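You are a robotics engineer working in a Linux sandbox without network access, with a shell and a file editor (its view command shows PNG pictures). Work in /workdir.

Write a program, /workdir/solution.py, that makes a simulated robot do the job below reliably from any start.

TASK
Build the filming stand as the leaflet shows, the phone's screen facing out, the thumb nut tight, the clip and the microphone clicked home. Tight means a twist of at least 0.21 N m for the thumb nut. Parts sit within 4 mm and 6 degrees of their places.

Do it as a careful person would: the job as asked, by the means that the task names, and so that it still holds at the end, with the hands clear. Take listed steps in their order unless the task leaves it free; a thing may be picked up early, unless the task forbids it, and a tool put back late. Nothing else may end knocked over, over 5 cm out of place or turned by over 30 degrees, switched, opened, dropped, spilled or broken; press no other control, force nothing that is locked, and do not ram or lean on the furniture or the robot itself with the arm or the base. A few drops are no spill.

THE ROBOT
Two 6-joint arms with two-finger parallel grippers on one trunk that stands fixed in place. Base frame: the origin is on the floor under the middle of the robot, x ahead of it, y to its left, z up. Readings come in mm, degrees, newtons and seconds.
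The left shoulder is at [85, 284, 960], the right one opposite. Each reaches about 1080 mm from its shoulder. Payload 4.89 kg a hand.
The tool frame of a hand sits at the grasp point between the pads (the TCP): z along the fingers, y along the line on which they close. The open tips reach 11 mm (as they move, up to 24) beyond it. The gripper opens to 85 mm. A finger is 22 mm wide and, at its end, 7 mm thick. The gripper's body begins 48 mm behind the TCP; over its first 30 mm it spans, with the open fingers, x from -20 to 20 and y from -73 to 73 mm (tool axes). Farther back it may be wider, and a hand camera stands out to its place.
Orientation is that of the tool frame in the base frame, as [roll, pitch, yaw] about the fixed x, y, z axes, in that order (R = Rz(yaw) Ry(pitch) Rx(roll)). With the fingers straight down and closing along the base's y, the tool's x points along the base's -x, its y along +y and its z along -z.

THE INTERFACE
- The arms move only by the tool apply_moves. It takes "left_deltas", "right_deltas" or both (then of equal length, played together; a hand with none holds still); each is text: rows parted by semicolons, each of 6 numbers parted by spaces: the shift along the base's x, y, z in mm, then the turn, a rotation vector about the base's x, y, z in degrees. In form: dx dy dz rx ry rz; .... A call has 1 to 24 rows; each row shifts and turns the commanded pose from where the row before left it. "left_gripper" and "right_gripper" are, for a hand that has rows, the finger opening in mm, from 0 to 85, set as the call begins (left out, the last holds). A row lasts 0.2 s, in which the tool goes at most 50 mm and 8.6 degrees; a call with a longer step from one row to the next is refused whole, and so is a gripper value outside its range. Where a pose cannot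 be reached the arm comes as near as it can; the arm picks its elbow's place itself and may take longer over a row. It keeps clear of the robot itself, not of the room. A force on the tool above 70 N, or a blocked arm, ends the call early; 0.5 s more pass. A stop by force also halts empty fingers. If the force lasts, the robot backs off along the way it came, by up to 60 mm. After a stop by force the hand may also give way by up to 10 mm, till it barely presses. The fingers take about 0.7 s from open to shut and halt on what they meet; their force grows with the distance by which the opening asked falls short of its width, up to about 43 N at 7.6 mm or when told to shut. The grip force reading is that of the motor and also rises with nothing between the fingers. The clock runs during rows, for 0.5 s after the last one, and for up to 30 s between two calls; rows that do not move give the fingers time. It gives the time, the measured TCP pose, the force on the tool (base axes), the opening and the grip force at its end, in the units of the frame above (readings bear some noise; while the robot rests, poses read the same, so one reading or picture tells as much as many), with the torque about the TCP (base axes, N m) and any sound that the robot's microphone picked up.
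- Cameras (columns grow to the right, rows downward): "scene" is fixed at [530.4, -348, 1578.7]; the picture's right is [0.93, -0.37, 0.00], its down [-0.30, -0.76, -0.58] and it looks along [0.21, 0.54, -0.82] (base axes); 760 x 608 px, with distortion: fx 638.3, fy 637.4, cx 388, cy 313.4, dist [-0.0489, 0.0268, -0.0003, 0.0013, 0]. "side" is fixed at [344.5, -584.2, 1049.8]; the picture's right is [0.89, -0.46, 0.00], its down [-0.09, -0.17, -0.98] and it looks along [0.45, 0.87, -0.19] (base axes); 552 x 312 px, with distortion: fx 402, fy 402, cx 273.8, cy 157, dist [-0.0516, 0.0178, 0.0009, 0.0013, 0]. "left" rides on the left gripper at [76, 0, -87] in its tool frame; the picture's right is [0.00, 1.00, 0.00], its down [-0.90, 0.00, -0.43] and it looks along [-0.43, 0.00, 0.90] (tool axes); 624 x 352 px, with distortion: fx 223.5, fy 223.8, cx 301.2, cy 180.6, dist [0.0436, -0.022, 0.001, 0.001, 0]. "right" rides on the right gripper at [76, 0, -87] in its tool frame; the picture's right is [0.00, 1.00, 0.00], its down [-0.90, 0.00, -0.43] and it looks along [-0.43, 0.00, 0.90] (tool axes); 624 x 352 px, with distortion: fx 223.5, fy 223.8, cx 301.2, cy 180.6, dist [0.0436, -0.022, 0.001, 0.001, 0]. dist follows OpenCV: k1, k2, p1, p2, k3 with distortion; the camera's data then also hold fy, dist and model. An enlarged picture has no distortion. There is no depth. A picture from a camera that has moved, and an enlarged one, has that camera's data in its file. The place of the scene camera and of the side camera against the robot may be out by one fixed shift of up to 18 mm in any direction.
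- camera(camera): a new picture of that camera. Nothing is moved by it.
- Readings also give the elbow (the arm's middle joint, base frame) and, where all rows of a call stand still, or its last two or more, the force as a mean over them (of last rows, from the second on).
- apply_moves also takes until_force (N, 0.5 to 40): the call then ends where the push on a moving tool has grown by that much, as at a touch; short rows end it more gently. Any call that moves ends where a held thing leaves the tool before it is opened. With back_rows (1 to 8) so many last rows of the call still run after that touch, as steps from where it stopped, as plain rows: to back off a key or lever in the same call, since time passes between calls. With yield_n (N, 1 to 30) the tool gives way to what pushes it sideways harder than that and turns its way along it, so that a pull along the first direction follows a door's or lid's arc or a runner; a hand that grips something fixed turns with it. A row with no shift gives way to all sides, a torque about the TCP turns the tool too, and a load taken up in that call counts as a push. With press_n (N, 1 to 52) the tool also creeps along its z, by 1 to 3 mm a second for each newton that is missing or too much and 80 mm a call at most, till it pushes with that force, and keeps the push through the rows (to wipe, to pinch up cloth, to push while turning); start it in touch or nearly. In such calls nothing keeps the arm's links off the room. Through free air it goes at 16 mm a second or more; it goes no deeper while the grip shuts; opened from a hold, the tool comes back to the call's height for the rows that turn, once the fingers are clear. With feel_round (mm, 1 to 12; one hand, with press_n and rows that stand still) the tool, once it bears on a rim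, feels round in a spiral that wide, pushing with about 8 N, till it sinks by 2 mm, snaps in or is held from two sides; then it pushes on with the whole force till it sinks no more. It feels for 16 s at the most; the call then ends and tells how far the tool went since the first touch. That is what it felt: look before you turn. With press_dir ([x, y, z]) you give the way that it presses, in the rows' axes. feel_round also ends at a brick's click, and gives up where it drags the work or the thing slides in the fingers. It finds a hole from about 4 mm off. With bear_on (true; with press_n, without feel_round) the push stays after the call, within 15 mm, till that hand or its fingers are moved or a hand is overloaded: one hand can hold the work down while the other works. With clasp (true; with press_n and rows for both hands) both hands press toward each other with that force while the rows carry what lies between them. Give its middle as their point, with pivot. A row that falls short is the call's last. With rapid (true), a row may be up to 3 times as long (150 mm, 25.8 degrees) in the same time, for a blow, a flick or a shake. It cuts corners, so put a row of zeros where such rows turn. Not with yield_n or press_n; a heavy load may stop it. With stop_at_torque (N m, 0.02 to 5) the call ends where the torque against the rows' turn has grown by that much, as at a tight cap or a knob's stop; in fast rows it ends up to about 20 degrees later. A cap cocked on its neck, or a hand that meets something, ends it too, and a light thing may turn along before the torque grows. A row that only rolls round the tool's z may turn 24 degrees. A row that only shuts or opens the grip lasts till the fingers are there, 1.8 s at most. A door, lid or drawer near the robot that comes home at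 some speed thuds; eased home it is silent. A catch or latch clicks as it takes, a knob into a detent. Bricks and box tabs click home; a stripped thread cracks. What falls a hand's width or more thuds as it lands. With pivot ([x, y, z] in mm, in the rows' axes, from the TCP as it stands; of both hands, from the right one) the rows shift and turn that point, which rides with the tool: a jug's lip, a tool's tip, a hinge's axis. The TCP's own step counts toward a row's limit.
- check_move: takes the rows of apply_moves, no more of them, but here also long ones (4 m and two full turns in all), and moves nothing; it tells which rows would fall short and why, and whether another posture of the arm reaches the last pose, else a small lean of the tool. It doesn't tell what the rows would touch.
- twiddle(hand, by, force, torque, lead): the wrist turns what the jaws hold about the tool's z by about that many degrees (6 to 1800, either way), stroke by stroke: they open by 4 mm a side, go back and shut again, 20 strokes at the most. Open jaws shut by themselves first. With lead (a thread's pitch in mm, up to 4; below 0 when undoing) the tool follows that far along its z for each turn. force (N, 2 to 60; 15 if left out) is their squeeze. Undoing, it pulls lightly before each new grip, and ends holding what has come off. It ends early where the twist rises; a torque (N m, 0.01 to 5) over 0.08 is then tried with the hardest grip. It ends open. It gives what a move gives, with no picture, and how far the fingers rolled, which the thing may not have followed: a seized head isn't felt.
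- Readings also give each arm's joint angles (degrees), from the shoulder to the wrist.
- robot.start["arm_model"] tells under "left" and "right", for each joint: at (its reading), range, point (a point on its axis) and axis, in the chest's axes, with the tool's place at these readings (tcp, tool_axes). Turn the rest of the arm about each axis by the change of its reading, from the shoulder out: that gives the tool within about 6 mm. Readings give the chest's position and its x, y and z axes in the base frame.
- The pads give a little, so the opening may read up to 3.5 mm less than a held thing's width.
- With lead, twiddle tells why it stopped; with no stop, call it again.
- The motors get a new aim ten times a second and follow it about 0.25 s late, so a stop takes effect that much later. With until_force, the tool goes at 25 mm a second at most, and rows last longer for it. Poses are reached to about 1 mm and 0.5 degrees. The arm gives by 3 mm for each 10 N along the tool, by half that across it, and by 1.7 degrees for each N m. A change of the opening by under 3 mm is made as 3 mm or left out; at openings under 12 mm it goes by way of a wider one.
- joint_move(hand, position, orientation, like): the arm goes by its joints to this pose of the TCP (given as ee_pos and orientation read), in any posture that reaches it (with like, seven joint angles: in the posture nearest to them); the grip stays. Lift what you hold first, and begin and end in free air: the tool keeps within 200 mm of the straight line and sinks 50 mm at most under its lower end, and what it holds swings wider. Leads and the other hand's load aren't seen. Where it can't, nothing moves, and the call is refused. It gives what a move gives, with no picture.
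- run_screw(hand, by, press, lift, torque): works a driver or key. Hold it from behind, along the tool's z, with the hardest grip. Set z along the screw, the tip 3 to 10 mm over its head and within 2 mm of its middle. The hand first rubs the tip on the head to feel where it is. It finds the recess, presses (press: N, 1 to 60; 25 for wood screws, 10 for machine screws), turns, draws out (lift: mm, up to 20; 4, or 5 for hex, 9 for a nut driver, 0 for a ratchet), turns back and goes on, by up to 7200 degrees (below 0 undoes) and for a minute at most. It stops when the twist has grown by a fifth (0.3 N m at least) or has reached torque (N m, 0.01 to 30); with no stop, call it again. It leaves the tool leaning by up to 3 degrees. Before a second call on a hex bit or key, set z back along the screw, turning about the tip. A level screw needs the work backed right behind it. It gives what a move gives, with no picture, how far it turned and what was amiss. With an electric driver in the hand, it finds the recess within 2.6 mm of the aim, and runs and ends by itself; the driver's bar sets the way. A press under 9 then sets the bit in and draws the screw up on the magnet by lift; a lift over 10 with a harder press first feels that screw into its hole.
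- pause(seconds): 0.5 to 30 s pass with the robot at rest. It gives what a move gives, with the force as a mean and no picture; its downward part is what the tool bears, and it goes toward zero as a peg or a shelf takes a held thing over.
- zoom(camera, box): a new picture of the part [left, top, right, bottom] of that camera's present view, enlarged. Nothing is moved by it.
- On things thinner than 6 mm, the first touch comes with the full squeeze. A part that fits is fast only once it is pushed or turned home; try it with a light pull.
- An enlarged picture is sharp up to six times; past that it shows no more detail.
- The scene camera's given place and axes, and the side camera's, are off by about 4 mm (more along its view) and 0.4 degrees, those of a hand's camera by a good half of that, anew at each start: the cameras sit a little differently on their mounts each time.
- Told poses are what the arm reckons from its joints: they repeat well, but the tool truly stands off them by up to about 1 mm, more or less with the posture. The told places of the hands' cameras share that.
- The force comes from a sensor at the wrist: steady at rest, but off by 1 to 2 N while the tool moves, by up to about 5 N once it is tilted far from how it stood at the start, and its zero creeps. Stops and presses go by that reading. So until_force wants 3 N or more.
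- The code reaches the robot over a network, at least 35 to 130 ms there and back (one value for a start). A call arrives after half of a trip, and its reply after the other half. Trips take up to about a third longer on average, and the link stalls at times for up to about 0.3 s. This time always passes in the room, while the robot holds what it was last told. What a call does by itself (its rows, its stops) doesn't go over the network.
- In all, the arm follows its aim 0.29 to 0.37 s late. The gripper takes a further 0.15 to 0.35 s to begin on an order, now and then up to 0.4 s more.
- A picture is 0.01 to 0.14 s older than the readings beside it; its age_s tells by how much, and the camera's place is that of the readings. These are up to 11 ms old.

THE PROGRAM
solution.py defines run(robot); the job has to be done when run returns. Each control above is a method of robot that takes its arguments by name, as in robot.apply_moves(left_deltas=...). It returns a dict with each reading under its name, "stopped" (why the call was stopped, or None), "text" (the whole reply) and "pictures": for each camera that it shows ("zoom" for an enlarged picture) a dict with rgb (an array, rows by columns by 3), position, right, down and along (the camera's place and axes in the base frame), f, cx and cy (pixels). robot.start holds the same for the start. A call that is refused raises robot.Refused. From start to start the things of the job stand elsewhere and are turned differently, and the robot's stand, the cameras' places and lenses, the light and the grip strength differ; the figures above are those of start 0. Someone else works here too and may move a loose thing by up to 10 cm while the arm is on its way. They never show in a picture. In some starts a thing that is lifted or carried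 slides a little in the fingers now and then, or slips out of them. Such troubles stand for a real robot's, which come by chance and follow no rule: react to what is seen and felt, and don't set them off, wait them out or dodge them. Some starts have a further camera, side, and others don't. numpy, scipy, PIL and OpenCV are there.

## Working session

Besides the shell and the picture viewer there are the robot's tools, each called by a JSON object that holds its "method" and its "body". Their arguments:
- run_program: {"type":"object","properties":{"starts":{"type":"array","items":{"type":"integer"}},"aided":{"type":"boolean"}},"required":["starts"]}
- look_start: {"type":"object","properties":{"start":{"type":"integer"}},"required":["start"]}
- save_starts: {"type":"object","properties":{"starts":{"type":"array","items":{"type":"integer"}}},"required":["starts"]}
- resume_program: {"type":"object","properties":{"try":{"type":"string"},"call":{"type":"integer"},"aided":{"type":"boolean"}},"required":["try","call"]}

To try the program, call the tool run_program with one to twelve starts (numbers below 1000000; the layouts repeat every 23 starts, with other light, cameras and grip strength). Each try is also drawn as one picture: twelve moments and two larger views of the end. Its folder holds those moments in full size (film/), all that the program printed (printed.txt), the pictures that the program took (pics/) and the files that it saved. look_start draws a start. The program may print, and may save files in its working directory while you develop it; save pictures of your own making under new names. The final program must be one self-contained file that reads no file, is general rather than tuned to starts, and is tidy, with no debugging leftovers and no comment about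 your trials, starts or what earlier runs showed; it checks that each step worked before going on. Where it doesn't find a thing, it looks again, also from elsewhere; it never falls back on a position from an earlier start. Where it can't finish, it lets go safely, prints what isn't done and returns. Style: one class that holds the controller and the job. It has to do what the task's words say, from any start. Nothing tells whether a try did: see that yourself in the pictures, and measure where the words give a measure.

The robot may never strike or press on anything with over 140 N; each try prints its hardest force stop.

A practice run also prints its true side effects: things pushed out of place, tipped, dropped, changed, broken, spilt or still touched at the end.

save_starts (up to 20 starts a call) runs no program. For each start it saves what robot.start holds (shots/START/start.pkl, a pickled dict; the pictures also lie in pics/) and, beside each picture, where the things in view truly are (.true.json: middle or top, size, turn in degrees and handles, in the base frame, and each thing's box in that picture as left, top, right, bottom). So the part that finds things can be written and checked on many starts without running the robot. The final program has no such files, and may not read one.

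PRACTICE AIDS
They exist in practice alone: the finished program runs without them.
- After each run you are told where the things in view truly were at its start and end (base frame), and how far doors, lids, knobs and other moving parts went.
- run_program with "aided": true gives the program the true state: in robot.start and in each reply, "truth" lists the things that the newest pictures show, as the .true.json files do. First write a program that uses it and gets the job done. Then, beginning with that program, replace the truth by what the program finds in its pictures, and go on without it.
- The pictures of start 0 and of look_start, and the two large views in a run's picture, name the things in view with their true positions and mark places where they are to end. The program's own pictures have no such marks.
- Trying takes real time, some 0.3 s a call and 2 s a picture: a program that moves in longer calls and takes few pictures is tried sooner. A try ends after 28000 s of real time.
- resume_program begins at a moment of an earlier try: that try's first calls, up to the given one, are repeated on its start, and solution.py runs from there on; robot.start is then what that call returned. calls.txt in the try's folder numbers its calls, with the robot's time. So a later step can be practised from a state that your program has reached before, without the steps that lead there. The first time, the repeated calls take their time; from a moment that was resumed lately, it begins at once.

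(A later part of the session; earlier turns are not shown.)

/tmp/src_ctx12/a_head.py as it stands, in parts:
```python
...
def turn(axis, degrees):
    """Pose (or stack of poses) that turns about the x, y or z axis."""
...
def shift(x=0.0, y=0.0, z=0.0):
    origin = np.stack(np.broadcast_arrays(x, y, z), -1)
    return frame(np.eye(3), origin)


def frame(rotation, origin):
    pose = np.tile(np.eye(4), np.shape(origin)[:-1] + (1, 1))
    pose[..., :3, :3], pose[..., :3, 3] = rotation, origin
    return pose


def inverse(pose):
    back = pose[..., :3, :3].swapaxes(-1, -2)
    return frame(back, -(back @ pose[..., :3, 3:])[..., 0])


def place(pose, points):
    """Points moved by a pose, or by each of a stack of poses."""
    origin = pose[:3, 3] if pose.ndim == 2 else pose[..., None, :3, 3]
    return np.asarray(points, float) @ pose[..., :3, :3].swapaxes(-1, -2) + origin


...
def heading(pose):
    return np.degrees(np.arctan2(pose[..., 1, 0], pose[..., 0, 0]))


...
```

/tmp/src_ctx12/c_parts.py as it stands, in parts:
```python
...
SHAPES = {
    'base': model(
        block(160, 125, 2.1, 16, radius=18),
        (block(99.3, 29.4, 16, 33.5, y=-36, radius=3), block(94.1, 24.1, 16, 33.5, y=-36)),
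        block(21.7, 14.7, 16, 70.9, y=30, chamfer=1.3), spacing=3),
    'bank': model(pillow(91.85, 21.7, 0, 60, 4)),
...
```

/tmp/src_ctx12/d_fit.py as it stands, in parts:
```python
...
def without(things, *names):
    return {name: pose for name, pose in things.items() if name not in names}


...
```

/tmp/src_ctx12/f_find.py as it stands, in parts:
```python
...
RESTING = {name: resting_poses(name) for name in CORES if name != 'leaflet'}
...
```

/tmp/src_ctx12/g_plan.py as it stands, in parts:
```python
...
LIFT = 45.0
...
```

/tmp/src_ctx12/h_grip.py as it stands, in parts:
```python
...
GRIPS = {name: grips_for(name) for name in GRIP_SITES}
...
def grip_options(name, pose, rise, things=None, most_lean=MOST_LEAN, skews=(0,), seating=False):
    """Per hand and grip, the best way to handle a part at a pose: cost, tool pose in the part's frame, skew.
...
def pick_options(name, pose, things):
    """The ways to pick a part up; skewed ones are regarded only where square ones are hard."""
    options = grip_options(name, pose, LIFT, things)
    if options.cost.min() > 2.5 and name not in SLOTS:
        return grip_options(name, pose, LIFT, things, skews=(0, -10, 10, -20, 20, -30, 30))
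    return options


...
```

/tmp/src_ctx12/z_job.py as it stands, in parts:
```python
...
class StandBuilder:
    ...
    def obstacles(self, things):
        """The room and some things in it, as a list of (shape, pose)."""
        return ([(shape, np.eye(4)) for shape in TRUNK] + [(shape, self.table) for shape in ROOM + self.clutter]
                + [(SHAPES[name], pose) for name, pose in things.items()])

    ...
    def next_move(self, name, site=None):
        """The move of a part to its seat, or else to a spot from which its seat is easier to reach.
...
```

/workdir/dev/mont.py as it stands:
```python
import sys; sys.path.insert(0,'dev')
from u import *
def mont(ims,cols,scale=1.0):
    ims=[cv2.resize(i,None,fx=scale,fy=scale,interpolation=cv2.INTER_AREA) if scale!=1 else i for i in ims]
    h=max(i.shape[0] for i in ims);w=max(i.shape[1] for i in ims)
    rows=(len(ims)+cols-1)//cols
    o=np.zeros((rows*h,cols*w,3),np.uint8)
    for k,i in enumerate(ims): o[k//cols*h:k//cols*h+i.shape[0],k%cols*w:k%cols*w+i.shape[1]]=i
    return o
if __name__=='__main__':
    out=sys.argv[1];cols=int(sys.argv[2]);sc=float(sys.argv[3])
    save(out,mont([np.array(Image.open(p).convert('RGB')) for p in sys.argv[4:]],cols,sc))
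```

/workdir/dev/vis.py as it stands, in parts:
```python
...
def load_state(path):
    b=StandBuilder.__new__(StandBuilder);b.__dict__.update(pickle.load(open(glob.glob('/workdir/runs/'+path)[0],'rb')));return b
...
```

```bash
cd /workdir && ls -d runs/*start11 runs/*start34 runs/*start57 2>/dev/null; ls runs/*start57/state* runs/*start34/state* 2>/dev/null | grep light; sed -n 330,420p runs/033_start702316/calls.txt | cut -c1-170; sed -n 1,40p src/f_find.py
```

```text
runs/015_start11
runs/020_start11
runs/030_start34
runs/031_start57
runs/030_start34/state_light_376.pkl
runs/031_start57/state_light_365.pkl
330 700.7 s apply_moves
331 701.9 s apply_moves
332 703.0 s apply_moves
333 704.9 s apply_moves
334 706.3 s apply_moves
335 706.4 s zoom
336 706.4 s zoom
337 706.5 s zoom
338 710.4 s apply_moves
339 712.5 s apply_moves
340 717.6 s apply_moves
341 717.7 s zoom
342 717.8 s zoom
343 718.2 s zoom
344 718.3 s zoom
345 720.2 s apply_moves
346 723.0 s apply_moves
347 724.1 s apply_moves
348 725.3 s apply_moves
349 726.4 s apply_moves
350 728.7 s apply_moves
351 730.5 s apply_moves
352 735.1 s apply_moves
353 736.7 s pause
354 739.2 s apply_moves
355 740.5 s apply_moves
356 742.8 s apply_moves
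357 742.9 s zoom
358 743.0 s zoom
359 743.1 s zoom
360 743.1 s zoom
361 747.1 s apply_moves
362 747.2 s zoom
363 747.3 s zoom
364 747.4 s zoom
365 747.5 s zoom
366 747.7 s zoom
367 747.8 s zoom
368 747.9 s zoom
369 748.0 s zoom
370 778.1 s zoom
371 778.2 s zoom
372 781.8 s apply_moves
373 781.9 s zoom
374 792.7 s apply_moves
375 792.8 s zoom
376 792.9 s zoom
377 792.9 s zoom
378 793.0 s zoom
379 793.2 s zoom
380 793.3 s zoom
381 793.4 s zoom
382 793.5 s zoom
383 823.6 s zoom
384 823.7 s zoom
385 829.1 s apply_moves
386 829.2 s zoom
387 846.0 s apply_moves
388 849.6 s apply_moves
389 849.7 s zoom
390 849.8 s zoom
391 850.2 s zoom
392 850.3 s zoom
393 851.5 s apply_moves
394 854.2 s apply_moves
395 855.3 s apply_moves
396 856.5 s apply_moves
397 857.6 s apply_moves
398 858.7 s apply_moves
399 860.0 s apply_moves
400 862.3 s apply_moves
401 864.7 s apply_moves
402 866.2 s apply_moves
403 874.6 s apply_moves
404 880.2 s apply_moves
405 882.7 s apply_moves
406 882.8 s zoom
407 882.9 s zoom
408 883.4 s zoom
409 883.5 s zoom
410 887.5 s apply_moves
411 887.5 s zoom
412 887.6 s zoom
413 887.7 s zoom
414 887.8 s zoom
415 891.8 s apply_moves
416 891.9 s zoom
417 892.0 s zoom
418 892.1 s zoom
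419 892.1 s zoom
420 892.4 s zoom


# ---------------------------------------------------------------- finding things

TABLE_HEIGHT = 740.0
# The least share of a model's edges that a picture has to bear out.
SUPPORTED = 0.35
# Ranges of hue, saturation and brightness, the table's colour counting as white.
PALE, DARK = ((-140, 220), (0, 0.25), (0.45, 9)), ((-140, 220), (0, 0.25), (0, 0.72))
COLOURS = {
    'base': DARK, 'cradle': DARK, 'mic': DARK, 'pole': PALE, 'leaflet': PALE,
    'light': ((-140, 220), (0, 0.7), (0.2, 9)),
    'bar': ((-140, -50), (0.04, 0.25), (0.3, 9)), 'bank': ((-35, 26), (0.15, 0.8), (0.3, 9)),
    'nut': ((12, 36), (0.6, 9), (0, 9)), 'clip': ((61, 110), (0.24, 9), (0, 9)),
    'foam': ((-75, -35), (0.3, 9), (0, 9)), 'battery': ((135, 190), (0.25, 9), (0, 0.85)),
    'filter': ((38, 62), (0.55, 9), (0, 9)), 'rest': ((42, 72), (0.15, 0.85), (0, 9)),
    'phone': [((-140, 220), (0, 0.35), (0, 0.58)), ((-140, -90), (0.2, 0.8), (0, 9))]}
# Points inside each thing at which its colour is looked for; the first one leads the search.
CORES = {
    'base': [(0, 0, 9), (60, 40, 9), (-60, 40, 9), (60, -40, 9), (-60, -40, 9)],
    'bank': [(0, 0, 30), (32, 0, 30), (-32, 0, 30)], 'pole': [(0, 0, 60), (0, 0, 20), (0, 0, 105)],
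    'bar': [(0, 0, 6), (50, 25, 6), (-50, 25, 6), (95, 25, 6), (-95, 25, 6)],
    'nut': [(0, 0, 9), (10, 0, 12), (-10, 0, 12), (0, 10, 12), (0, -10, 12)],
    'cradle': [(0, 0, 15), (0, 9.5, 55), (0, 9.5, 90), (50, 0, 20), (-50, 0, 20)],
    'phone': [(0, 0, 35), (45, 0, 45), (-45, 0, 25)], 'clip': [(0, -3, 7), (8, -8, 7), (-8, -8, 7)],
    'light': [(0, 0, 20), (0, -8, 62)], 'battery': [(0, 0, 25), (0, 0, 12), (0, 0, 45)],
    'filter': [(0, 0, 40), (22, 0, 50), (-22, 0, 50)], 'mic': [(0, 0, 35), (0, 0, 7), (0, 0, 50)],
    'foam': [(0, 0, 22), (0, 0, 36)], 'leaflet': [(0, 0, 130), (100, 0, 280), (190, 0, 280)],
    'rest': [(0, 0, 14), (45, 29, 14), (-45, 29, 14), (45, -30, 14), (-45, -30, 14)]}
# The turn about z after which a thing looks the same; 0 for round things.
PERIODS = {name: 360 for name in CORES} | {'nut': 0, 'mic': 0, 'foam': 0} | dict.fromkeys(
    ('bank', 'pole', 'battery', 'filter'), 180)


def grid(xs, ys, z=0.0):
    return np.stack(np.broadcast_arrays(xs[None, :], ys[:, None], z), -1)


def mesh(xs, ys, z=0.0):
    """The points of a grid as a list."""
```

```bash
cd /workdir && sed -n 40,110p src/f_find.py; cat > dev/t70.py <<'EOF'
from vis import *
b=load_state('031_start57/state_light*')
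print(b.table[:3,3],heading(b.table),b.things['light'][:3,3],place(inverse(b.table),b.things['light'][:3,3]))
for i,r in enumerate(RESTING['light']): print(i,r[2,:3],r[2,3])
G=GRIPS['light'];print(len(G.pose))
for i,(p,w,c) in enumerate(zip(G.pose,G.width,G.cost)):
    print(i,w,p[:3,3],p[:3,2],round(c,2)) if i%2==0 else 0
EOF
cd dev && OMP_NUM_THREADS=1 python t70.py
```

```text
    """The points of a grid as a list."""
    return grid(xs, ys, z).reshape(-1, 3)


def patch(middle):
    """Points on the table top round a spot."""
    return mesh(np.linspace(-130, 130, 5) + middle[0], np.linspace(-130, 130, 5) + middle[1], TABLE_HEIGHT)


def top_view(view, points):
    """For a grid of points: which way the light grows there (x, y; of length up to 1), and whether they show."""
    light = np.log(tone_at(view, project(view, points)[0]).min(2) + 20)
    slope = np.stack(np.gradient(cv2.GaussianBlur(light, (0, 0), 1.5))[::-1], -1)
    slope /= np.linalg.norm(slope, axis=-1, keepdims=True) + 0.025
    seen = cv2.erode(in_sight(view, points).astype(np.uint8), np.ones((7, 7)))
    return np.dstack([slope * seen[..., None], seen]).astype(np.float32)


def outline_scores(top, angle, length, depth):
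    """Per cell of a turned top view, how well it shows a bright rectangle of these half sides round that cell."""
    warp = cv2.getRotationMatrix2D((len(top) / 2,) * 2, angle, 1)
    turned = cv2.warpAffine(top, warp, top.shape[:2])
    scores = 0
    for direction, axis, offset, side in (warp[0], 1, length, (1, 2 * depth)), (warp[1], 0, depth, (2 * length, 1)):
        for sign in 1, -1:
            edges = turned @ np.r_[sign * direction[:2], -0.3].astype(np.float32)
            scores += np.roll(cv2.boxFilter(edges, -1, side, normalize=False), sign * offset, axis)
    return scores


def find_table(fixed, views, cell=6.0):
    """Pose of the table top, by the view of the fixed camera, which may be off its place, and some others."""
    axis = np.arange(-2100, 2100, cell)
    points = grid(axis, axis, TABLE_HEIGHT)
    tops = top_view(fixed, points), sum(top_view(view, points) for view in views)
    sides = (SHAPES['table'].corners.max(0)[:2] / cell).round().astype(int)
    found = []
    for angle in np.arange(-180, 0, 1.0):
        rough, exact = (outline_scores(top, angle, *sides) for top in tops)
        scores = exact + 0.2 * rough + 0.8 * cv2.dilate(rough, np.ones((11, 11)))
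        row, column = np.unravel_index(scores.argmax(), scores.shape)
        found.append((scores.max(), turn('z', angle) @ shift(axis[column], axis[row], TABLE_HEIGHT)))
    return max(found, key=lambda result: result[0])[1]


def table_white(view, table):
    """The colour of the table top in a view."""
    points = place(table, mesh(np.arange(-650, 650, 20), np.arange(-340, 340, 20)))
    points = points[in_sight(view, points)]
    return np.median(tone_at(view, project(view, points)[0]), axis=0) if len(points) > 200 else None


def colour_at(view, pixels):
    """Hue, saturation and brightness against the table's colour."""
    red, green, blue = np.moveaxis(tone_at(view, pixels) / view.white + 0.08, -1, 0)
    mean, x, y = (red + green + blue) / 3, red - green, (red + green) / 2 - blue
    return np.stack([(np.degrees(np.arctan2(y, x)) + 140) % 360 - 140, np.hypot(x, y) / mean, mean - 0.08], -1)


def has_colour(name, view, pixels):
    colour, ranges = colour_at(view, pixels)[..., None, :], np.reshape(COLOURS[name], (-1, 3, 2))
    return ((colour >= ranges[..., 0]) & (colour <= ranges[..., 1])).all(-1).any(-1)


def edge_field(tone):
    """Per pixel, the strength (0 to 255) of the edge through it and twice the angle of its normal."""
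    xx, xy, yy, level = np.zeros((4, *tone.shape[:2]), np.float32)
    for channel in cv2.split(tone):
        dx, dy = (cv2.Sobel(channel, cv2.CV_32F, i, 1 - i, scale=1 / 800) for i in (1, 0))
        xx += dx * dx
        xy += dx * dy
[1002.  -42.  740.] -90.0 [939.26 393.3  740.06] [-435.3   -62.74    0.06]
0 [0. 0. 1.] 0.0
1 [0.81 0.   0.59] 20.26681015229847
2 [-0.81  0.    0.59] 20.26681015229847
3 [-0.   -1.    0.03] 26.90626792026345
4 [1. 0. 0.] 37.99999999997172
5 [-0.  1.  0.] 27.500000037971727
6 [-1.  0.  0.] 37.99999999997173
7 [-0.   -0.71 -0.71] 50.3754247756142
114
0 18.4 [-16.35  -8.55  69.44] [ 0.87  0.   -0.5 ] 0.25
2 18.4 [-14.81  -8.55  74.81] [ 0.71  0.   -0.71] 0.35
4 18.4 [-9.44 -8.55 76.35] [ 0.5   0.   -0.87] 0.25
6 18.4 [-4.32 -8.55 76.11] [ 0.26  0.   -0.97] 0.13
8 18.4 [-0.   -8.55 74.08] [ 0.  0. -1.] 0.0
10 18.4 [ 4.32 -8.55 76.11] [-0.26  0.   -0.97] 0.13
12 18.4 [ 9.44 -8.55 76.35] [-0.5   0.   -0.87] 0.25
14 18.4 [14.81 -8.55 74.81] [-0.71  0.   -0.71] 0.35
16 18.4 [16.35 -8.55 69.44] [-0.87  0.   -0.5 ] 0.25
18 50.0 [ 0.   -0.7  -5.78] [0. 0. 1.] 1.0
20 50.0 [-0.   -5.23 -7.92] [0.   0.26 0.97] 1.13
22 50.0 [ -0.  -10.8  -8.5] [0.   0.5  0.87] 1.25
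24 50.0 [ -0.   -17.17  -7.47] [0.   0.71 0.71] 1.35
26 50.0 [ -0.  -18.2  -1.1] [0.   0.87 0.5 ] 1.25
28 50.0 [ 0.  16.8 -1.1] [-0.   -0.87  0.5 ] 1.25
30 50.0 [ 0.   15.77 -7.47] [-0.   -0.71  0.71] 1.35
32 50.0 [ 0.   9.4 -8.5] [-0.   -0.5   0.87] 1.25
34 50.0 [ 0.    3.83 -7.92] [-0.   -0.26  0.97] 1.13
36 71.7 [ 0.  -7.  42.5] [0. 0. 1.] 1.0
38 71.7 [ -0.   -11.78  40.18] [0.   0.26 0.97] 1.13
40 71.7 [ -0.   -17.93  39.07] [0.   0.5  0.87] 1.25
42 71.7 [ -0.   -25.74  39.26] [0.   0.71 0.71] 1.35
44 71.7 [ -0.   -25.93  47.07] [0.   0.87 0.5 ] 1.25
46 71.7 [ -0.   -24.82  53.22] [0.   0.97 0.26] 1.13
48 71.7 [ -0.  -22.5  58. ] [0. 1. 0.] 1.0
50 71.7 [ -0.   -24.82  62.78] [ 0.    0.97 -0.26] 1.13
52 71.7 [ -0.   -25.93  68.93] [ 0.    0.87 -0.5 ] 1.25
54 71.7 [ -0.   -25.74  76.74] [ 0.    0.71 -0.71] 1.35
56 71.7 [ -0.   -17.93  76.93] [ 0.    0.5  -0.87] 1.25
58 71.7 [ -0.   -11.78  75.82] [ 0.    0.26 -0.97] 1.13
60 71.7 [-0.  -7.  73.5] [ 0.  0. -1.] 1.0
62 71.7 [ 0.   -2.22 75.82] [-0.   -0.26 -0.97] 1.13
64 71.7 [ 0.    3.93 76.93] [-0.   -0.5  -0.87] 1.25
66 71.7 [ 0.   11.74 76.74] [-0.   -0.71 -0.71] 1.35
68 71.7 [ 0.   11.93 68.93] [-0.   -0.87 -0.5 ] 1.25
70 71.7 [ 0.   10.82 62.78] [-0.   -0.97 -0.26] 1.13
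72 71.7 [ 0.   8.5 58. ] [-0. -1. -0.] 1.0
74 71.7 [ 0.   10.82 53.22] [-0.   -0.97  0.26] 1.13
76 71.7 [ 0.   11.93 47.07] [-0.   -0.87  0.5 ] 1.25
78 71.7 [ 0.   11.74 39.26] [-0.   -0.71  0.71] 1.35
80 71.7 [ 0.    3.93 39.07] [-0.   -0.5   0.87] 1.25
82 71.7 [ 0.   -2.22 40.18] [-0.   -0.26  0.97] 1.13
84 44.0 [ 0.   -0.7  -7.77] [0. 0. 1.] 1.5
86 44.0 [-4.79 -0.7  -9.88] [0.26 0.   0.97] 1.63
88 44.0 [-10.6   -0.7  -10.36] [0.5  0.   0.87] 1.75
90 44.0 [-17.17  -0.7   -9.17] [0.71 0.   0.71] 1.85
92 44.0 [-18.36  -0.7   -2.6 ] [0.87 0.   0.5 ] 1.75
94 44.0 [-17.88  -0.7    3.21] [0.97 0.   0.26] 1.63
96 44.0 [-15.77  -0.7    8.  ] [1. 0. 0.] 1.5
98 44.0 [-17.88  -0.7   12.79] [ 0.97  0.   -0.26] 1.63
100 44.0 [17.88 -0.7  12.79] [-0.97  0.   -0.26] 1.63
102 44.0 [15.77 -0.7   8.  ] [-1.  0. -0.] 1.5
104 44.0 [17.88 -0.7   3.21] [-0.97  0.    0.26] 1.63
106 44.0 [18.36 -0.7  -2.6 ] [-0.87  0.    0.5 ] 1.75
108 44.0 [17.17 -0.7  -9.17] [-0.71  0.    0.71] 1.85
110 44.0 [ 10.6   -0.7  -10.36] [-0.5   0.    0.87] 1.75
112 44.0 [ 4.79 -0.7  -9.88] [-0.26  0.    0.97] 1.63
```

```bash
cd /workdir && cat > dev/t70.py <<'EOF'
from vis import *
b=load_state('031_start57/state_light*')
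T=frame(Rotation.from_euler('xyz',[149.9,-30.1,142.9],degrees=True).as_matrix(),[920.9,389.4,786.3]);print(T)
R=RESTING['light'][5];print(R)
d=np.array([901,434.])-T[:2,3];yaw0=np.degrees(np.arctan2(d[1],d[0]));print(yaw0)
def lying(yaw,xy):
    P=R.copy();P=turn('z',yaw-np.degrees(np.arctan2(R[1,2],R[0,2])))@P
    m=place(P,SHAPES['light'].middle);return shift(xy[0]-m[0],xy[1]-m[1],740)@P
print({n:p[:3,3].round() for n,p in b.things.items()})
del b.things['battery']
b.things['battery']=b.table@shift(-100,-300)
if __name__=='__main__':
  for yaw in (yaw0-20,yaw0,yaw0+20):
    P=lying(yaw,(901,434));b.things['light']=P
    now=b.obstacles(without(b.things,'light'))
    o=grip_options('light',P,LIFT,now);print('square',[(h,i,round(o.cost[h,i],1)) for h,i in zip(*np.nonzero(np.isfinite(o.cost)))])
    o=pick_options('light',P,now);print('all',[(h,i,round(o.cost[h,i],1),o.skew[h,i]) for h,i in zip(*np.nonzero(np.isfinite(o.cost)))])
    m=b.next_move('light');print(m and (m.hand,m.index,m.spot))
EOF
cd dev && OMP_NUM_THREADS=1 python t70.py 2>&1 | sed -e 's/np.int64(\([-0-9]*\))/\1/g' -e 's/np.float64(\([-0-9.]*\))/\1/g'
```

```text
[[ -0.69   0.72  -0.04 920.9 ]
 [  0.52   0.54   0.66 389.4 ]
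 [  0.5    0.43  -0.75 786.3 ]
 [  0.     0.     0.     1.  ]]
[[ 1.   0.   0.   0. ]
 [ 0.   0.  -1.   0. ]
 [-0.   1.   0.  27.5]
 [ 0.   0.   0.   1. ]]
114.04587154702082
{'leaflet': array([1073.,   59.,  745.]), 'rest': array([ 808., -167.,  740.]), 'filter': array([ 828., -162.,  745.]), 'battery': array([858., 434., 740.]), 'foam': array([717., 456., 740.]), 'mic': array([847., 390., 755.]), 'light': array([939., 393., 740.]), 'base': array([826.,  85., 740.]), 'bank': array([791.,  95., 756.]), 'pole': array([853.,  77., 756.]), 'bar': array([831.,  83., 876.]), 'nut': array([855.,  76., 888.]), 'cradle': array([808.,  92., 888.]), 'phone': array([808.,  92., 912.]), 'clip': array([811.,  91., 983.])}
square [(0, 28, 1.8), (0, 29, 1.8), (0, 72, 7.0), (0, 73, 7.0), (0, 74, 1.2), (0, 75, 1.2), (0, 76, 1.5), (0, 77, 1.5), (0, 78, 2.2), (0, 79, 2.2)]
all [(0, 28, 1.8, 0), (0, 29, 1.8, 0), (0, 72, 7.0, 0), (0, 73, 7.0, 0), (0, 74, 1.2, 0), (0, 75, 1.2, 0), (0, 76, 1.5, 0), (0, 77, 1.5, 0), (0, 78, 2.2, 0), (0, 79, 2.2, 0)]
('left', 74, array([[  0.67,   0.  ,  -0.74, 793.73],
       [ -0.74,  -0.  ,  -0.67, 335.5 ],
       [ -0.  ,   1.  ,   0.  , 767.5 ],
       [  0.  ,   0.  ,   0.  ,   1.  ]]))
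square [(0, 72, 4.8), (0, 73, 4.8), (0, 74, 1.2), (0, 75, 1.2), (0, 76, 2.7), (0, 77, 2.7)]
all [(0, 72, 4.8, 0), (0, 73, 4.8, 0), (0, 74, 1.2, 0), (0, 75, 1.2, 0), (0, 76, 2.7, 0), (0, 77, 2.7, 0)]
('left', 74, array([[  0.67,   0.  ,  -0.74, 793.73],
       [ -0.74,  -0.  ,  -0.67, 335.5 ],
       [ -0.  ,   1.  ,   0.  , 767.5 ],
       [  0.  ,   0.  ,   0.  ,   1.  ]]))
square [(0, 72, 2.5), (0, 73, 2.5), (0, 74, 1.3), (0, 75, 1.3)]
all [(0, 72, 2.5, 0), (0, 73, 2.5, 0), (0, 74, 1.3, 0), (0, 75, 1.3, 0)]
('left', 74, array([[  0.67,   0.  ,  -0.74, 793.73],
       [ -0.74,  -0.  ,  -0.67, 335.5 ],
       [ -0.  ,   1.  ,   0.  , 767.5 ],
       [  0.  ,   0.  ,   0.  ,   1.  ]]))
```

```bash
cd /workdir && cat > dev/t71.py <<'EOF'
from t70 import *
b=load_state('031_start57/state_light*')
bat=b.things['battery'].copy()
for withbat in (0,1):
  for yaw,xy in ((143,(892,411)),(143,(901,434)),(135,(901,434)),(155,(901,434))):
    P=lying(yaw,xy);b.things['light']=P
    b.things['battery']=shift(-40,30)@bat@RESTING['battery'][1] if withbat else b.table@shift(-100,-300)
    now=b.obstacles(without(b.things,'light'))
    o=grip_options('light',P,LIFT,now);print('square',[(h,i,round(o.cost[h,i],1)) for h,i in zip(*np.nonzero(np.isfinite(o.cost)))])
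    o=pick_options('light',P,now);print('all',[(h,i,round(o.cost[h,i],1),o.skew[h,i]) for h,i in zip(*np.nonzero(np.isfinite(o.cost)))])
    m=b.next_move('light');print(m and (m.hand,m.index,m.spot is not None and (m.spot[:3,3],m.spot[2,:3])))
EOF
cd dev && OMP_NUM_THREADS=1 python t71.py 2>&1 | sed -e 's/np.int64(\([-0-9]*\))/\1/g' -e 's/np.float64(\([-0-9.]*\))/\1/g' | tail -25
```

```text
{'leaflet': array([1073.,   59.,  745.]), 'rest': array([ 808., -167.,  740.]), 'filter': array([ 828., -162.,  745.]), 'battery': array([858., 434., 740.]), 'foam': array([717., 456., 740.]), 'mic': array([847., 390., 755.]), 'light': array([939., 393., 740.]), 'base': array([826.,  85., 740.]), 'bank': array([791.,  95., 756.]), 'pole': array([853.,  77., 756.]), 'bar': array([831.,  83., 876.]), 'nut': array([855.,  76., 888.]), 'cradle': array([808.,  92., 888.]), 'phone': array([808.,  92., 912.]), 'clip': array([811.,  91., 983.])}
square []
all [(0, 28, 15.7, -30), (0, 29, 15.8, 30)]
('left', 28, (array([793.73, 335.5 , 767.5 ]), array([-0.,  1.,  0.])))
square [(0, 72, 1.9), (0, 73, 1.9), (0, 74, 1.4), (0, 75, 1.4)]
all [(0, 72, 1.9, 0), (0, 73, 1.9, 0), (0, 74, 1.4, 0), (0, 75, 1.4, 0)]
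('left', 74, (array([793.73, 335.5 , 767.5 ]), array([-0.,  1.,  0.])))
square [(0, 72, 2.4), (0, 73, 2.4), (0, 74, 1.3), (0, 75, 1.3)]
all [(0, 72, 2.4, 0), (0, 73, 2.4, 0), (0, 74, 1.3, 0), (0, 75, 1.3, 0)]
('left', 74, (array([793.73, 335.5 , 767.5 ]), array([-0.,  1.,  0.])))
square [(0, 72, 1.6), (0, 73, 1.6), (0, 74, 1.6), (0, 75, 1.7)]
all [(0, 72, 1.6, 0), (0, 73, 1.6, 0), (0, 74, 1.6, 0), (0, 75, 1.7, 0)]
('left', 72, (array([793.73, 335.5 , 767.5 ]), array([-0.,  1.,  0.])))
square []
all [(0, 28, 15.7, -30), (0, 29, 15.8, 30)]
('left', 28, (array([793.73, 335.5 , 767.5 ]), array([-0.,  1.,  0.])))
square [(0, 72, 1.9), (0, 73, 1.9), (0, 74, 1.4), (0, 75, 1.4)]
all [(0, 72, 1.9, 0), (0, 73, 1.9, 0), (0, 74, 1.4, 0), (0, 75, 1.4, 0)]
('left', 74, (array([793.73, 335.5 , 767.5 ]), array([-0.,  1.,  0.])))
square [(0, 72, 2.4), (0, 73, 2.4), (0, 74, 1.3), (0, 75, 1.3)]
all [(0, 72, 2.4, 0), (0, 73, 2.4, 0), (0, 74, 1.3, 0), (0, 75, 1.3, 0)]
('left', 74, (array([793.73, 335.5 , 767.5 ]), array([-0.,  1.,  0.])))
square [(0, 72, 1.6), (0, 73, 1.6), (0, 74, 1.6), (0, 75, 1.7)]
all [(0, 72, 1.6, 0), (0, 73, 1.6, 0), (0, 74, 1.6, 0), (0, 75, 1.7, 0)]
('left', 72, (array([793.73, 335.5 , 767.5 ]), array([-0.,  1.,  0.])))
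```

View /workdir/runs/033_start702316/film.png

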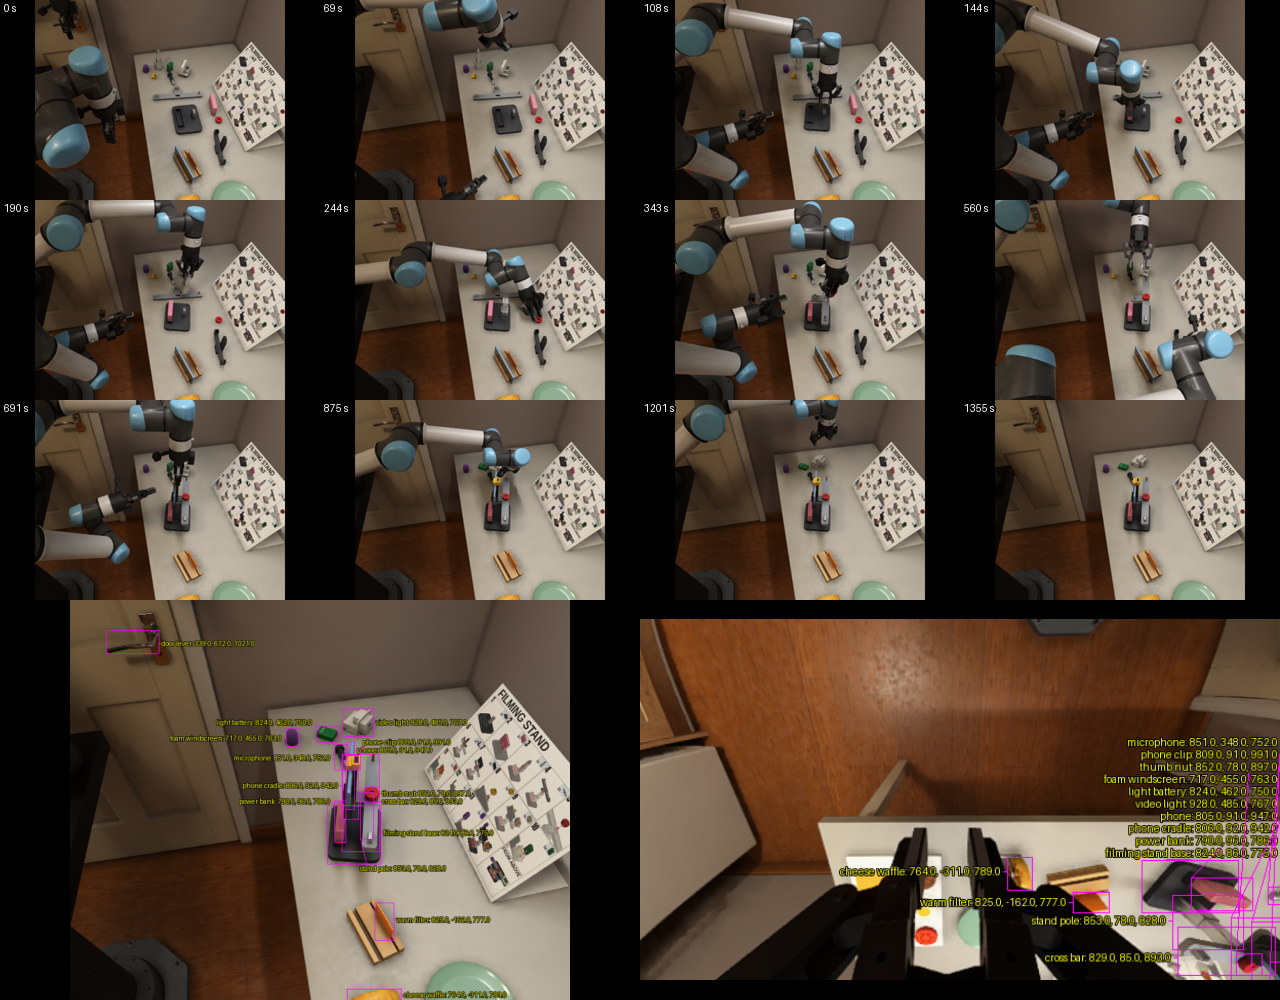

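```bash
cd /workdir && cat dev/trk.py; cat > dev/t71.py <<'EOF'
from t70 import *
b=load_state('031_start57/state_light*')
b.things['mic']=shift(4,-42)@b.things['mic']
b.things['battery']=shift(824,462,740)@turn('z',60)@shift(0,28)@turn('x',90)@shift(0,10,0)
print(place(b.things['battery'],SHAPES['battery'].middle))
for xy in ((901,434),(915,460),(928,485)):
  for yaw in (100,120,143,165):
    P=lying(yaw,xy);b.things['light']=P
    now=b.obstacles(without(b.things,'light'))
    o=pick_options('light',P,now);print(xy,yaw,'all',[(h,i,round(o.cost[h,i],1),o.skew[h,i]) for h,i in zip(*np.nonzero(np.isfinite(o.cost)))])
EOF
cd dev && OMP_NUM_THREADS=1 python t71.py 2>&1 | sed -e 's/np.int64(\([-0-9]*\))/\1/g' -e 's/np.float64(\([-0-9.]*\))/\1/g' | tail -13
```

```text
# tool poses from the saved pictures of a run: python trk.py run first last
import sys,glob,json,numpy as np
run=sys.argv[1];a,b=int(sys.argv[2]),int(sys.argv[3])
last={}
for f in sorted(glob.glob('/workdir/runs/%s/pics/*.json'%run)):
    n,k=f.split('/')[-1][:-5].split('_')[:2]
    if not a<=int(n)<=b: continue
    d=json.load(open(f))
    if 'position' not in d: continue
    p=np.array(d['position']);R=np.c_[d['right'],d['down'],d['along']]
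    H=np.c_[[0,1,0],[-.9026,0,-.4305],[-.4305,0,.9026]];T=R@H.T;t=p-T@[76,0,-87]
    if p[2]>1400 and abs(d['right'][2])<1e-3 and k=='zoom': print(n,'S',end=' | ');continue
    key=tuple(t.round())
    if last.get('k')==key: print(n,end=' | ');continue
    last['k']=key;print('\n',n,k,t.round(),T[:,2].round(2),end=' ')
[823.87 462.07 750.  ]
(901, 434) 100 all [(0, 28, 1.6, 0), (0, 29, 1.6, 0), (0, 30, 6.8, 0), (0, 31, 6.8, 0), (0, 72, 7.3, 0), (0, 73, 7.3, 0), (0, 74, 1.5, 0), (0, 75, 1.5, 0), (0, 76, 1.6, 0), (0, 77, 1.6, 0), (0, 78, 2.2, 0), (0, 79, 2.2, 0)]
(901, 434) 120 all [(0, 72, 4.2, 0), (0, 73, 4.2, 0), (0, 74, 1.3, 0), (0, 75, 1.3, 0)]
(901, 434) 143 all [(0, 72, 1.8, 0), (0, 73, 1.8, 0), (0, 74, 1.3, 0), (0, 75, 1.3, 0)]
(901, 434) 165 all [(0, 70, 9.6, 0), (0, 71, 9.9, 0), (0, 72, 1.2, 0), (0, 73, 1.5, 0), (0, 74, 1.8, 0), (0, 75, 2.3, 0)]
(915, 460) 100 all [(0, 28, 1.6, 0), (0, 29, 1.6, 0), (0, 74, 1.3, 0), (0, 75, 1.3, 0), (0, 76, 1.6, 0), (0, 77, 1.6, 0), (0, 78, 2.5, 0), (0, 79, 2.5, 0)]
(915, 460) 120 all [(0, 74, 1.4, 0), (0, 75, 1.4, 0)]
(915, 460) 143 all [(0, 74, 2.3, 0), (0, 75, 2.3, 0)]
(915, 460) 165 all [(0, 67, 10.3, 30), (0, 68, 4.4, -20), (0, 69, 5.0, 20), (0, 70, 2.1, -10), (0, 71, 2.4, 10), (0, 72, 1.8, -10), (0, 73, 2.1, 10), (0, 74, 2.2, -10), (0, 75, 2.8, 10)]
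(928, 485) 100 all [(0, 28, 1.8, 0), (0, 29, 1.8, 0), (0, 74, 1.7, 0), (0, 75, 1.7, 0), (0, 76, 1.6, 0), (0, 77, 1.6, 0), (0, 78, 5.9, 0), (0, 79, 5.9, 0)]
(928, 485) 120 all [(0, 74, 2.4, 0), (0, 75, 2.4, 0)]
(928, 485) 143 all [(0, 28, 10.4, -30), (0, 29, 10.4, 30), (0, 70, 7.9, -30), (0, 71, 7.9, 30), (0, 72, 4.0, -20), (0, 73, 4.0, 20), (0, 74, 2.0, -10), (0, 75, 2.0, 10), (0, 76, 8.0, -20), (0, 77, 8.0, 20)]
(928, 485) 165 all [(0, 67, 10.3, 30), (0, 68, 5.4, -20), (0, 69, 5.8, 20), (0, 70, 4.1, -20), (0, 71, 4.5, 20), (0, 72, 2.9, -10), (0, 73, 3.2, 10), (0, 74, 4.2, -20), (0, 75, 4.9, 20)]
```

```bash
cd /workdir && ls runs/033_start702316/pics | tail -1; python dev/trk.py 033_start702316 190 600 | cut -c1-110 | tail -90
```

```text
661_zoom.png
190 S | 
 197 zoom [873.  71. 963.] [-0. -0. -1.] 
 198 zoom [688.  -7. 979.] [ 0.77  0.44 -0.46] 199 S | 
 202 zoom [826.  85. 933.] [ 0.01  0.   -1.  ] 
 203 zoom [688.  -7. 978.] [ 0.77  0.44 -0.46] 204 S | 
 210 zoom [826.  86. 958.] [-0.  0. -1.] 
 211 zoom [688.  -7. 978.] [ 0.77  0.44 -0.46] 212 S | 
 216 zoom [775. 329. 812.] [ 0. -0. -1.] 217 S | 218 | 219 S | 
 229 zoom [866.  56. 959.] [-0.  0. -1.] 
 230 zoom [662.  32. 940.] [ 0.94  0.3  -0.17] 231 S | 
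 234 zoom [854.  77. 940.] [-0.  0. -1.] 
 235 zoom [662.  32. 940.] [ 0.94  0.3  -0.17] 236 S | 
 254 zoom [854.  78. 962.] [-0.  0. -1.] 
 255 zoom [662.  32. 940.] [ 0.94  0.3  -0.17] 256 S | 
 261 zoom [ 830.  170. 1014.] [-0.19 -0.71 -0.68] 
 262 zoom [ 964. -158.  886.] [ 0.08  0.5  -0.86] 
 263 zoom [ 964. -158.  887.] [ 0.08  0.5  -0.86] 264 S | 
 276 zoom [ 830.  170. 1014.] [-0.19 -0.71 -0.68] 
 277 zoom [ 800.   31. 1039.] [ 0.14  0.48 -0.87] 
 280 zoom [ 830.  170. 1014.] [-0.19 -0.71 -0.68] 
 281 zoom [ 813.   81. 1009.] [ 0.14  0.48 -0.87] 
 287 zoom [ 830.  170. 1014.] [-0.19 -0.71 -0.68] 
 288 zoom [ 803.   53. 1033.] [ 0.14  0.47 -0.87] 
 292 zoom [ 830.  170. 1014.] [-0.19 -0.71 -0.68] 
 293 zoom [ 800. -220.  872.] [-0.05  0.25 -0.97] 
 294 zoom [ 800. -219.  872.] [-0.05  0.25 -0.97] 
 305 zoom [ 830.  170. 1014.] [-0.19 -0.71 -0.68] 
 306 zoom [ 763.   14. 1041.] [ 0.08  0.25 -0.96] 
 310 zoom [ 830.  170. 1013.] [-0.19 -0.71 -0.67] 
 311 zoom [ 797.   57. 1011.] [ 0.06  0.24 -0.97] 
 316 zoom [ 830.  170. 1013.] [-0.19 -0.71 -0.67] 
 317 zoom [ 793.   42. 1037.] [ 0.06  0.25 -0.97] 
 322 zoom [760. 391. 811.] [-0. -0. -1.] 323 S | 324 | 325 S | 
 337 zoom [ 837.   83. 1062.] [ 0. -0. -1.] 
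 338 zoom [694.  59. 987.] [0.98 0.21 0.04] 339 S | 
 342 zoom [ 813.   89. 1032.] [ 0.03 -0.   -1.  ] 
 343 zoom [694.  59. 987.] [0.98 0.21 0.04] 344 S | 
 371 zoom [ 814.   89. 1053.] [-0.01  0.   -1.  ] 
 372 zoom [694.  59. 987.] [0.98 0.21 0.04] 373 S | 
 377 zoom [919. 405. 859.] [ 0.22 -0.13 -0.97] 378 S | 
 379 zoom [919. 405. 860.] [ 0.22 -0.13 -0.97] 380 S | 
 394 zoom [859. 405. 909.] [ 0.3   0.   -0.95] 395 | 
 396 zoom [859. 405. 908.] [ 0.3   0.   -0.96] 397 | 
 399 zoom [922. 343. 909.] [ 0.    0.3  -0.95] 400 | 401 | 402 | 403 S | 404 S | 405 S | 406 S | 407 | 409 S |
 411 zoom [834. 402. 937.] [ 0.29  0.08 -0.95] 
 413 zoom [805. 309. 888.] [ 0.38  0.37 -0.85] 414 | 415 | 416 | 417 S | 418 S | 419 S | 420 S | 421 | 423 S |
 425 zoom [824. 388. 932.] [ 0.4   0.2  -0.89] 
 428 zoom [920. 356. 820.] [-0.04  0.66 -0.75] 429 S | 430 | 431 S | 
 446 zoom [923. 357. 821.] [-0.04  0.66 -0.75] 447 S | 448 | 449 S | 
 451 zoom [931. 347. 909.] [ 0.    0.3  -0.95] 
 452 zoom [931. 347. 908.] [ 0.    0.3  -0.95] 453 | 454 | 
 456 zoom [779. 369. 932.] [ 0.52  0.14 -0.84] 457 | 458 | 459 | 460 S | 461 S | 462 S | 463 S | 464 | 466 S |
 468 zoom [833. 405. 931.] [ 0.39  0.21 -0.9 ] 
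 472 zoom [927. 372. 821.] [-0.01  0.67 -0.74] 473 | 474 S | 
 484 zoom [926. 374. 819.] [-0.02  0.67 -0.74] 485 | 486 S | 
 489 zoom [935. 389. 820.] [-0.01  0.67 -0.75] 490 | 491 S | 
 502 zoom [935. 390. 821.] [-0.02  0.66 -0.75] 503 | 504 S | 
 507 zoom [940. 406. 820.] [-0.01  0.67 -0.75] 508 | 510 S | 
 524 zoom [940. 405. 819.] [-0.01  0.67 -0.74] 525 | 526 S | 
 528 zoom [867. 337. 892.] [-0.07  0.56 -0.83] 529 | 530 | 531 | 
 533 zoom [672. 386. 897.] [ 0.73  0.3  -0.61] 534 | 535 | 536 | 537 S | 538 S | 539 S | 540 S | 541 | 542 S |
 544 zoom [798. 421. 924.] [ 0.15  0.27 -0.95] 
 548 zoom [916. 470. 842.] [-0.07  0.3  -0.95] 549 S | 550 | 551 S | 
 558 zoom [761. 294. 823.] [-0.2  -0.17 -0.97] 559 S | 
 562 zoom [911. 491. 823.] [-0.07  0.3  -0.95] 563 S | 
 566 zoom [933. 362. 823.] [-0.11  0.23 -0.97] 
 567 zoom [ 501. -449. 1049.] [ 0.  0. -1.] 568 S | 
 575 zoom [908. 396. 903.] [ 0.02  0.45 -0.9 ] 576 | 577 | 578 | 
 580 zoom [917. 368. 887.] [-0.    0.54 -0.84] 581 | 582 | 583 | 584 S | 585 S | 586 S | 587 S | 588 | 589 S |
 592 zoom [923. 433. 940.] [ 0.    0.31 -0.95] 
 597 zoom [916. 470. 841.] [-0.07  0.32 -0.95] 598 S | 599 | 600 S | 
```

```bash
cd /workdir && cat dev/pm.py; python dev/trk.py 033_start702316 590 700 | cut -c1-110; python dev/pm.py 033_start702316 548 550 558 562 566 575 580 592 597 599
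```

```text
import sys; sys.path.insert(0,'/workdir/dev')
from mont import *
P='/workdir/runs/%s/pics/%%03d_zoom.png'%sys.argv[1]
ims=[]
for i in map(int,sys.argv[3:]):
    m=np.array(Image.open(P%i).convert('RGB'));m=cv2.resize(m,(624,352)) if m.shape[0]<400 else cv2.resize(m,(440,352))
    m=(255*(m/255.)**.7).astype(np.uint8);cv2.putText(m,str(i),(5,25),0,.9,(255,0,255),2);ims.append(m)
save('/tmp/o.png',mont(ims,int(sys.argv[2]),0.66))

 592 zoom [923. 433. 940.] [ 0.    0.31 -0.95] 
 597 zoom [916. 470. 841.] [-0.07  0.32 -0.95] 598 S | 599 | 600 S | 
 614 zoom [915. 473. 842.] [-0.07  0.3  -0.95] 615 S | 616 | 617 S | 
 624 zoom [762. 294. 823.] [-0.2  -0.18 -0.96] 625 S | 
 629 zoom [917. 494. 823.] [-0.06  0.3  -0.95] 630 S | 
 633 zoom [934. 362. 822.] [-0.12  0.23 -0.97] 
 634 zoom [ 501. -449. 1049.] [ 0.  0. -1.] 635 S | 
 642 zoom [917. 425. 914.] [ 0.    0.31 -0.95] 643 | 644 | 645 | 
 648 zoom [920. 370. 887.] [-0.    0.54 -0.84] 649 | 650 | 651 | 652 S | 653 S | 654 S | 655 S | 656 | 658 S |
 661 zoom [926. 436. 941.] [ 0.01  0.31 -0.95] 
```

```bash
cd /workdir && python dev/pm.py 033_start702316 3 548 550 558 559 562 563 566 568 575 580 592 597
```

```text
(no output)
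```

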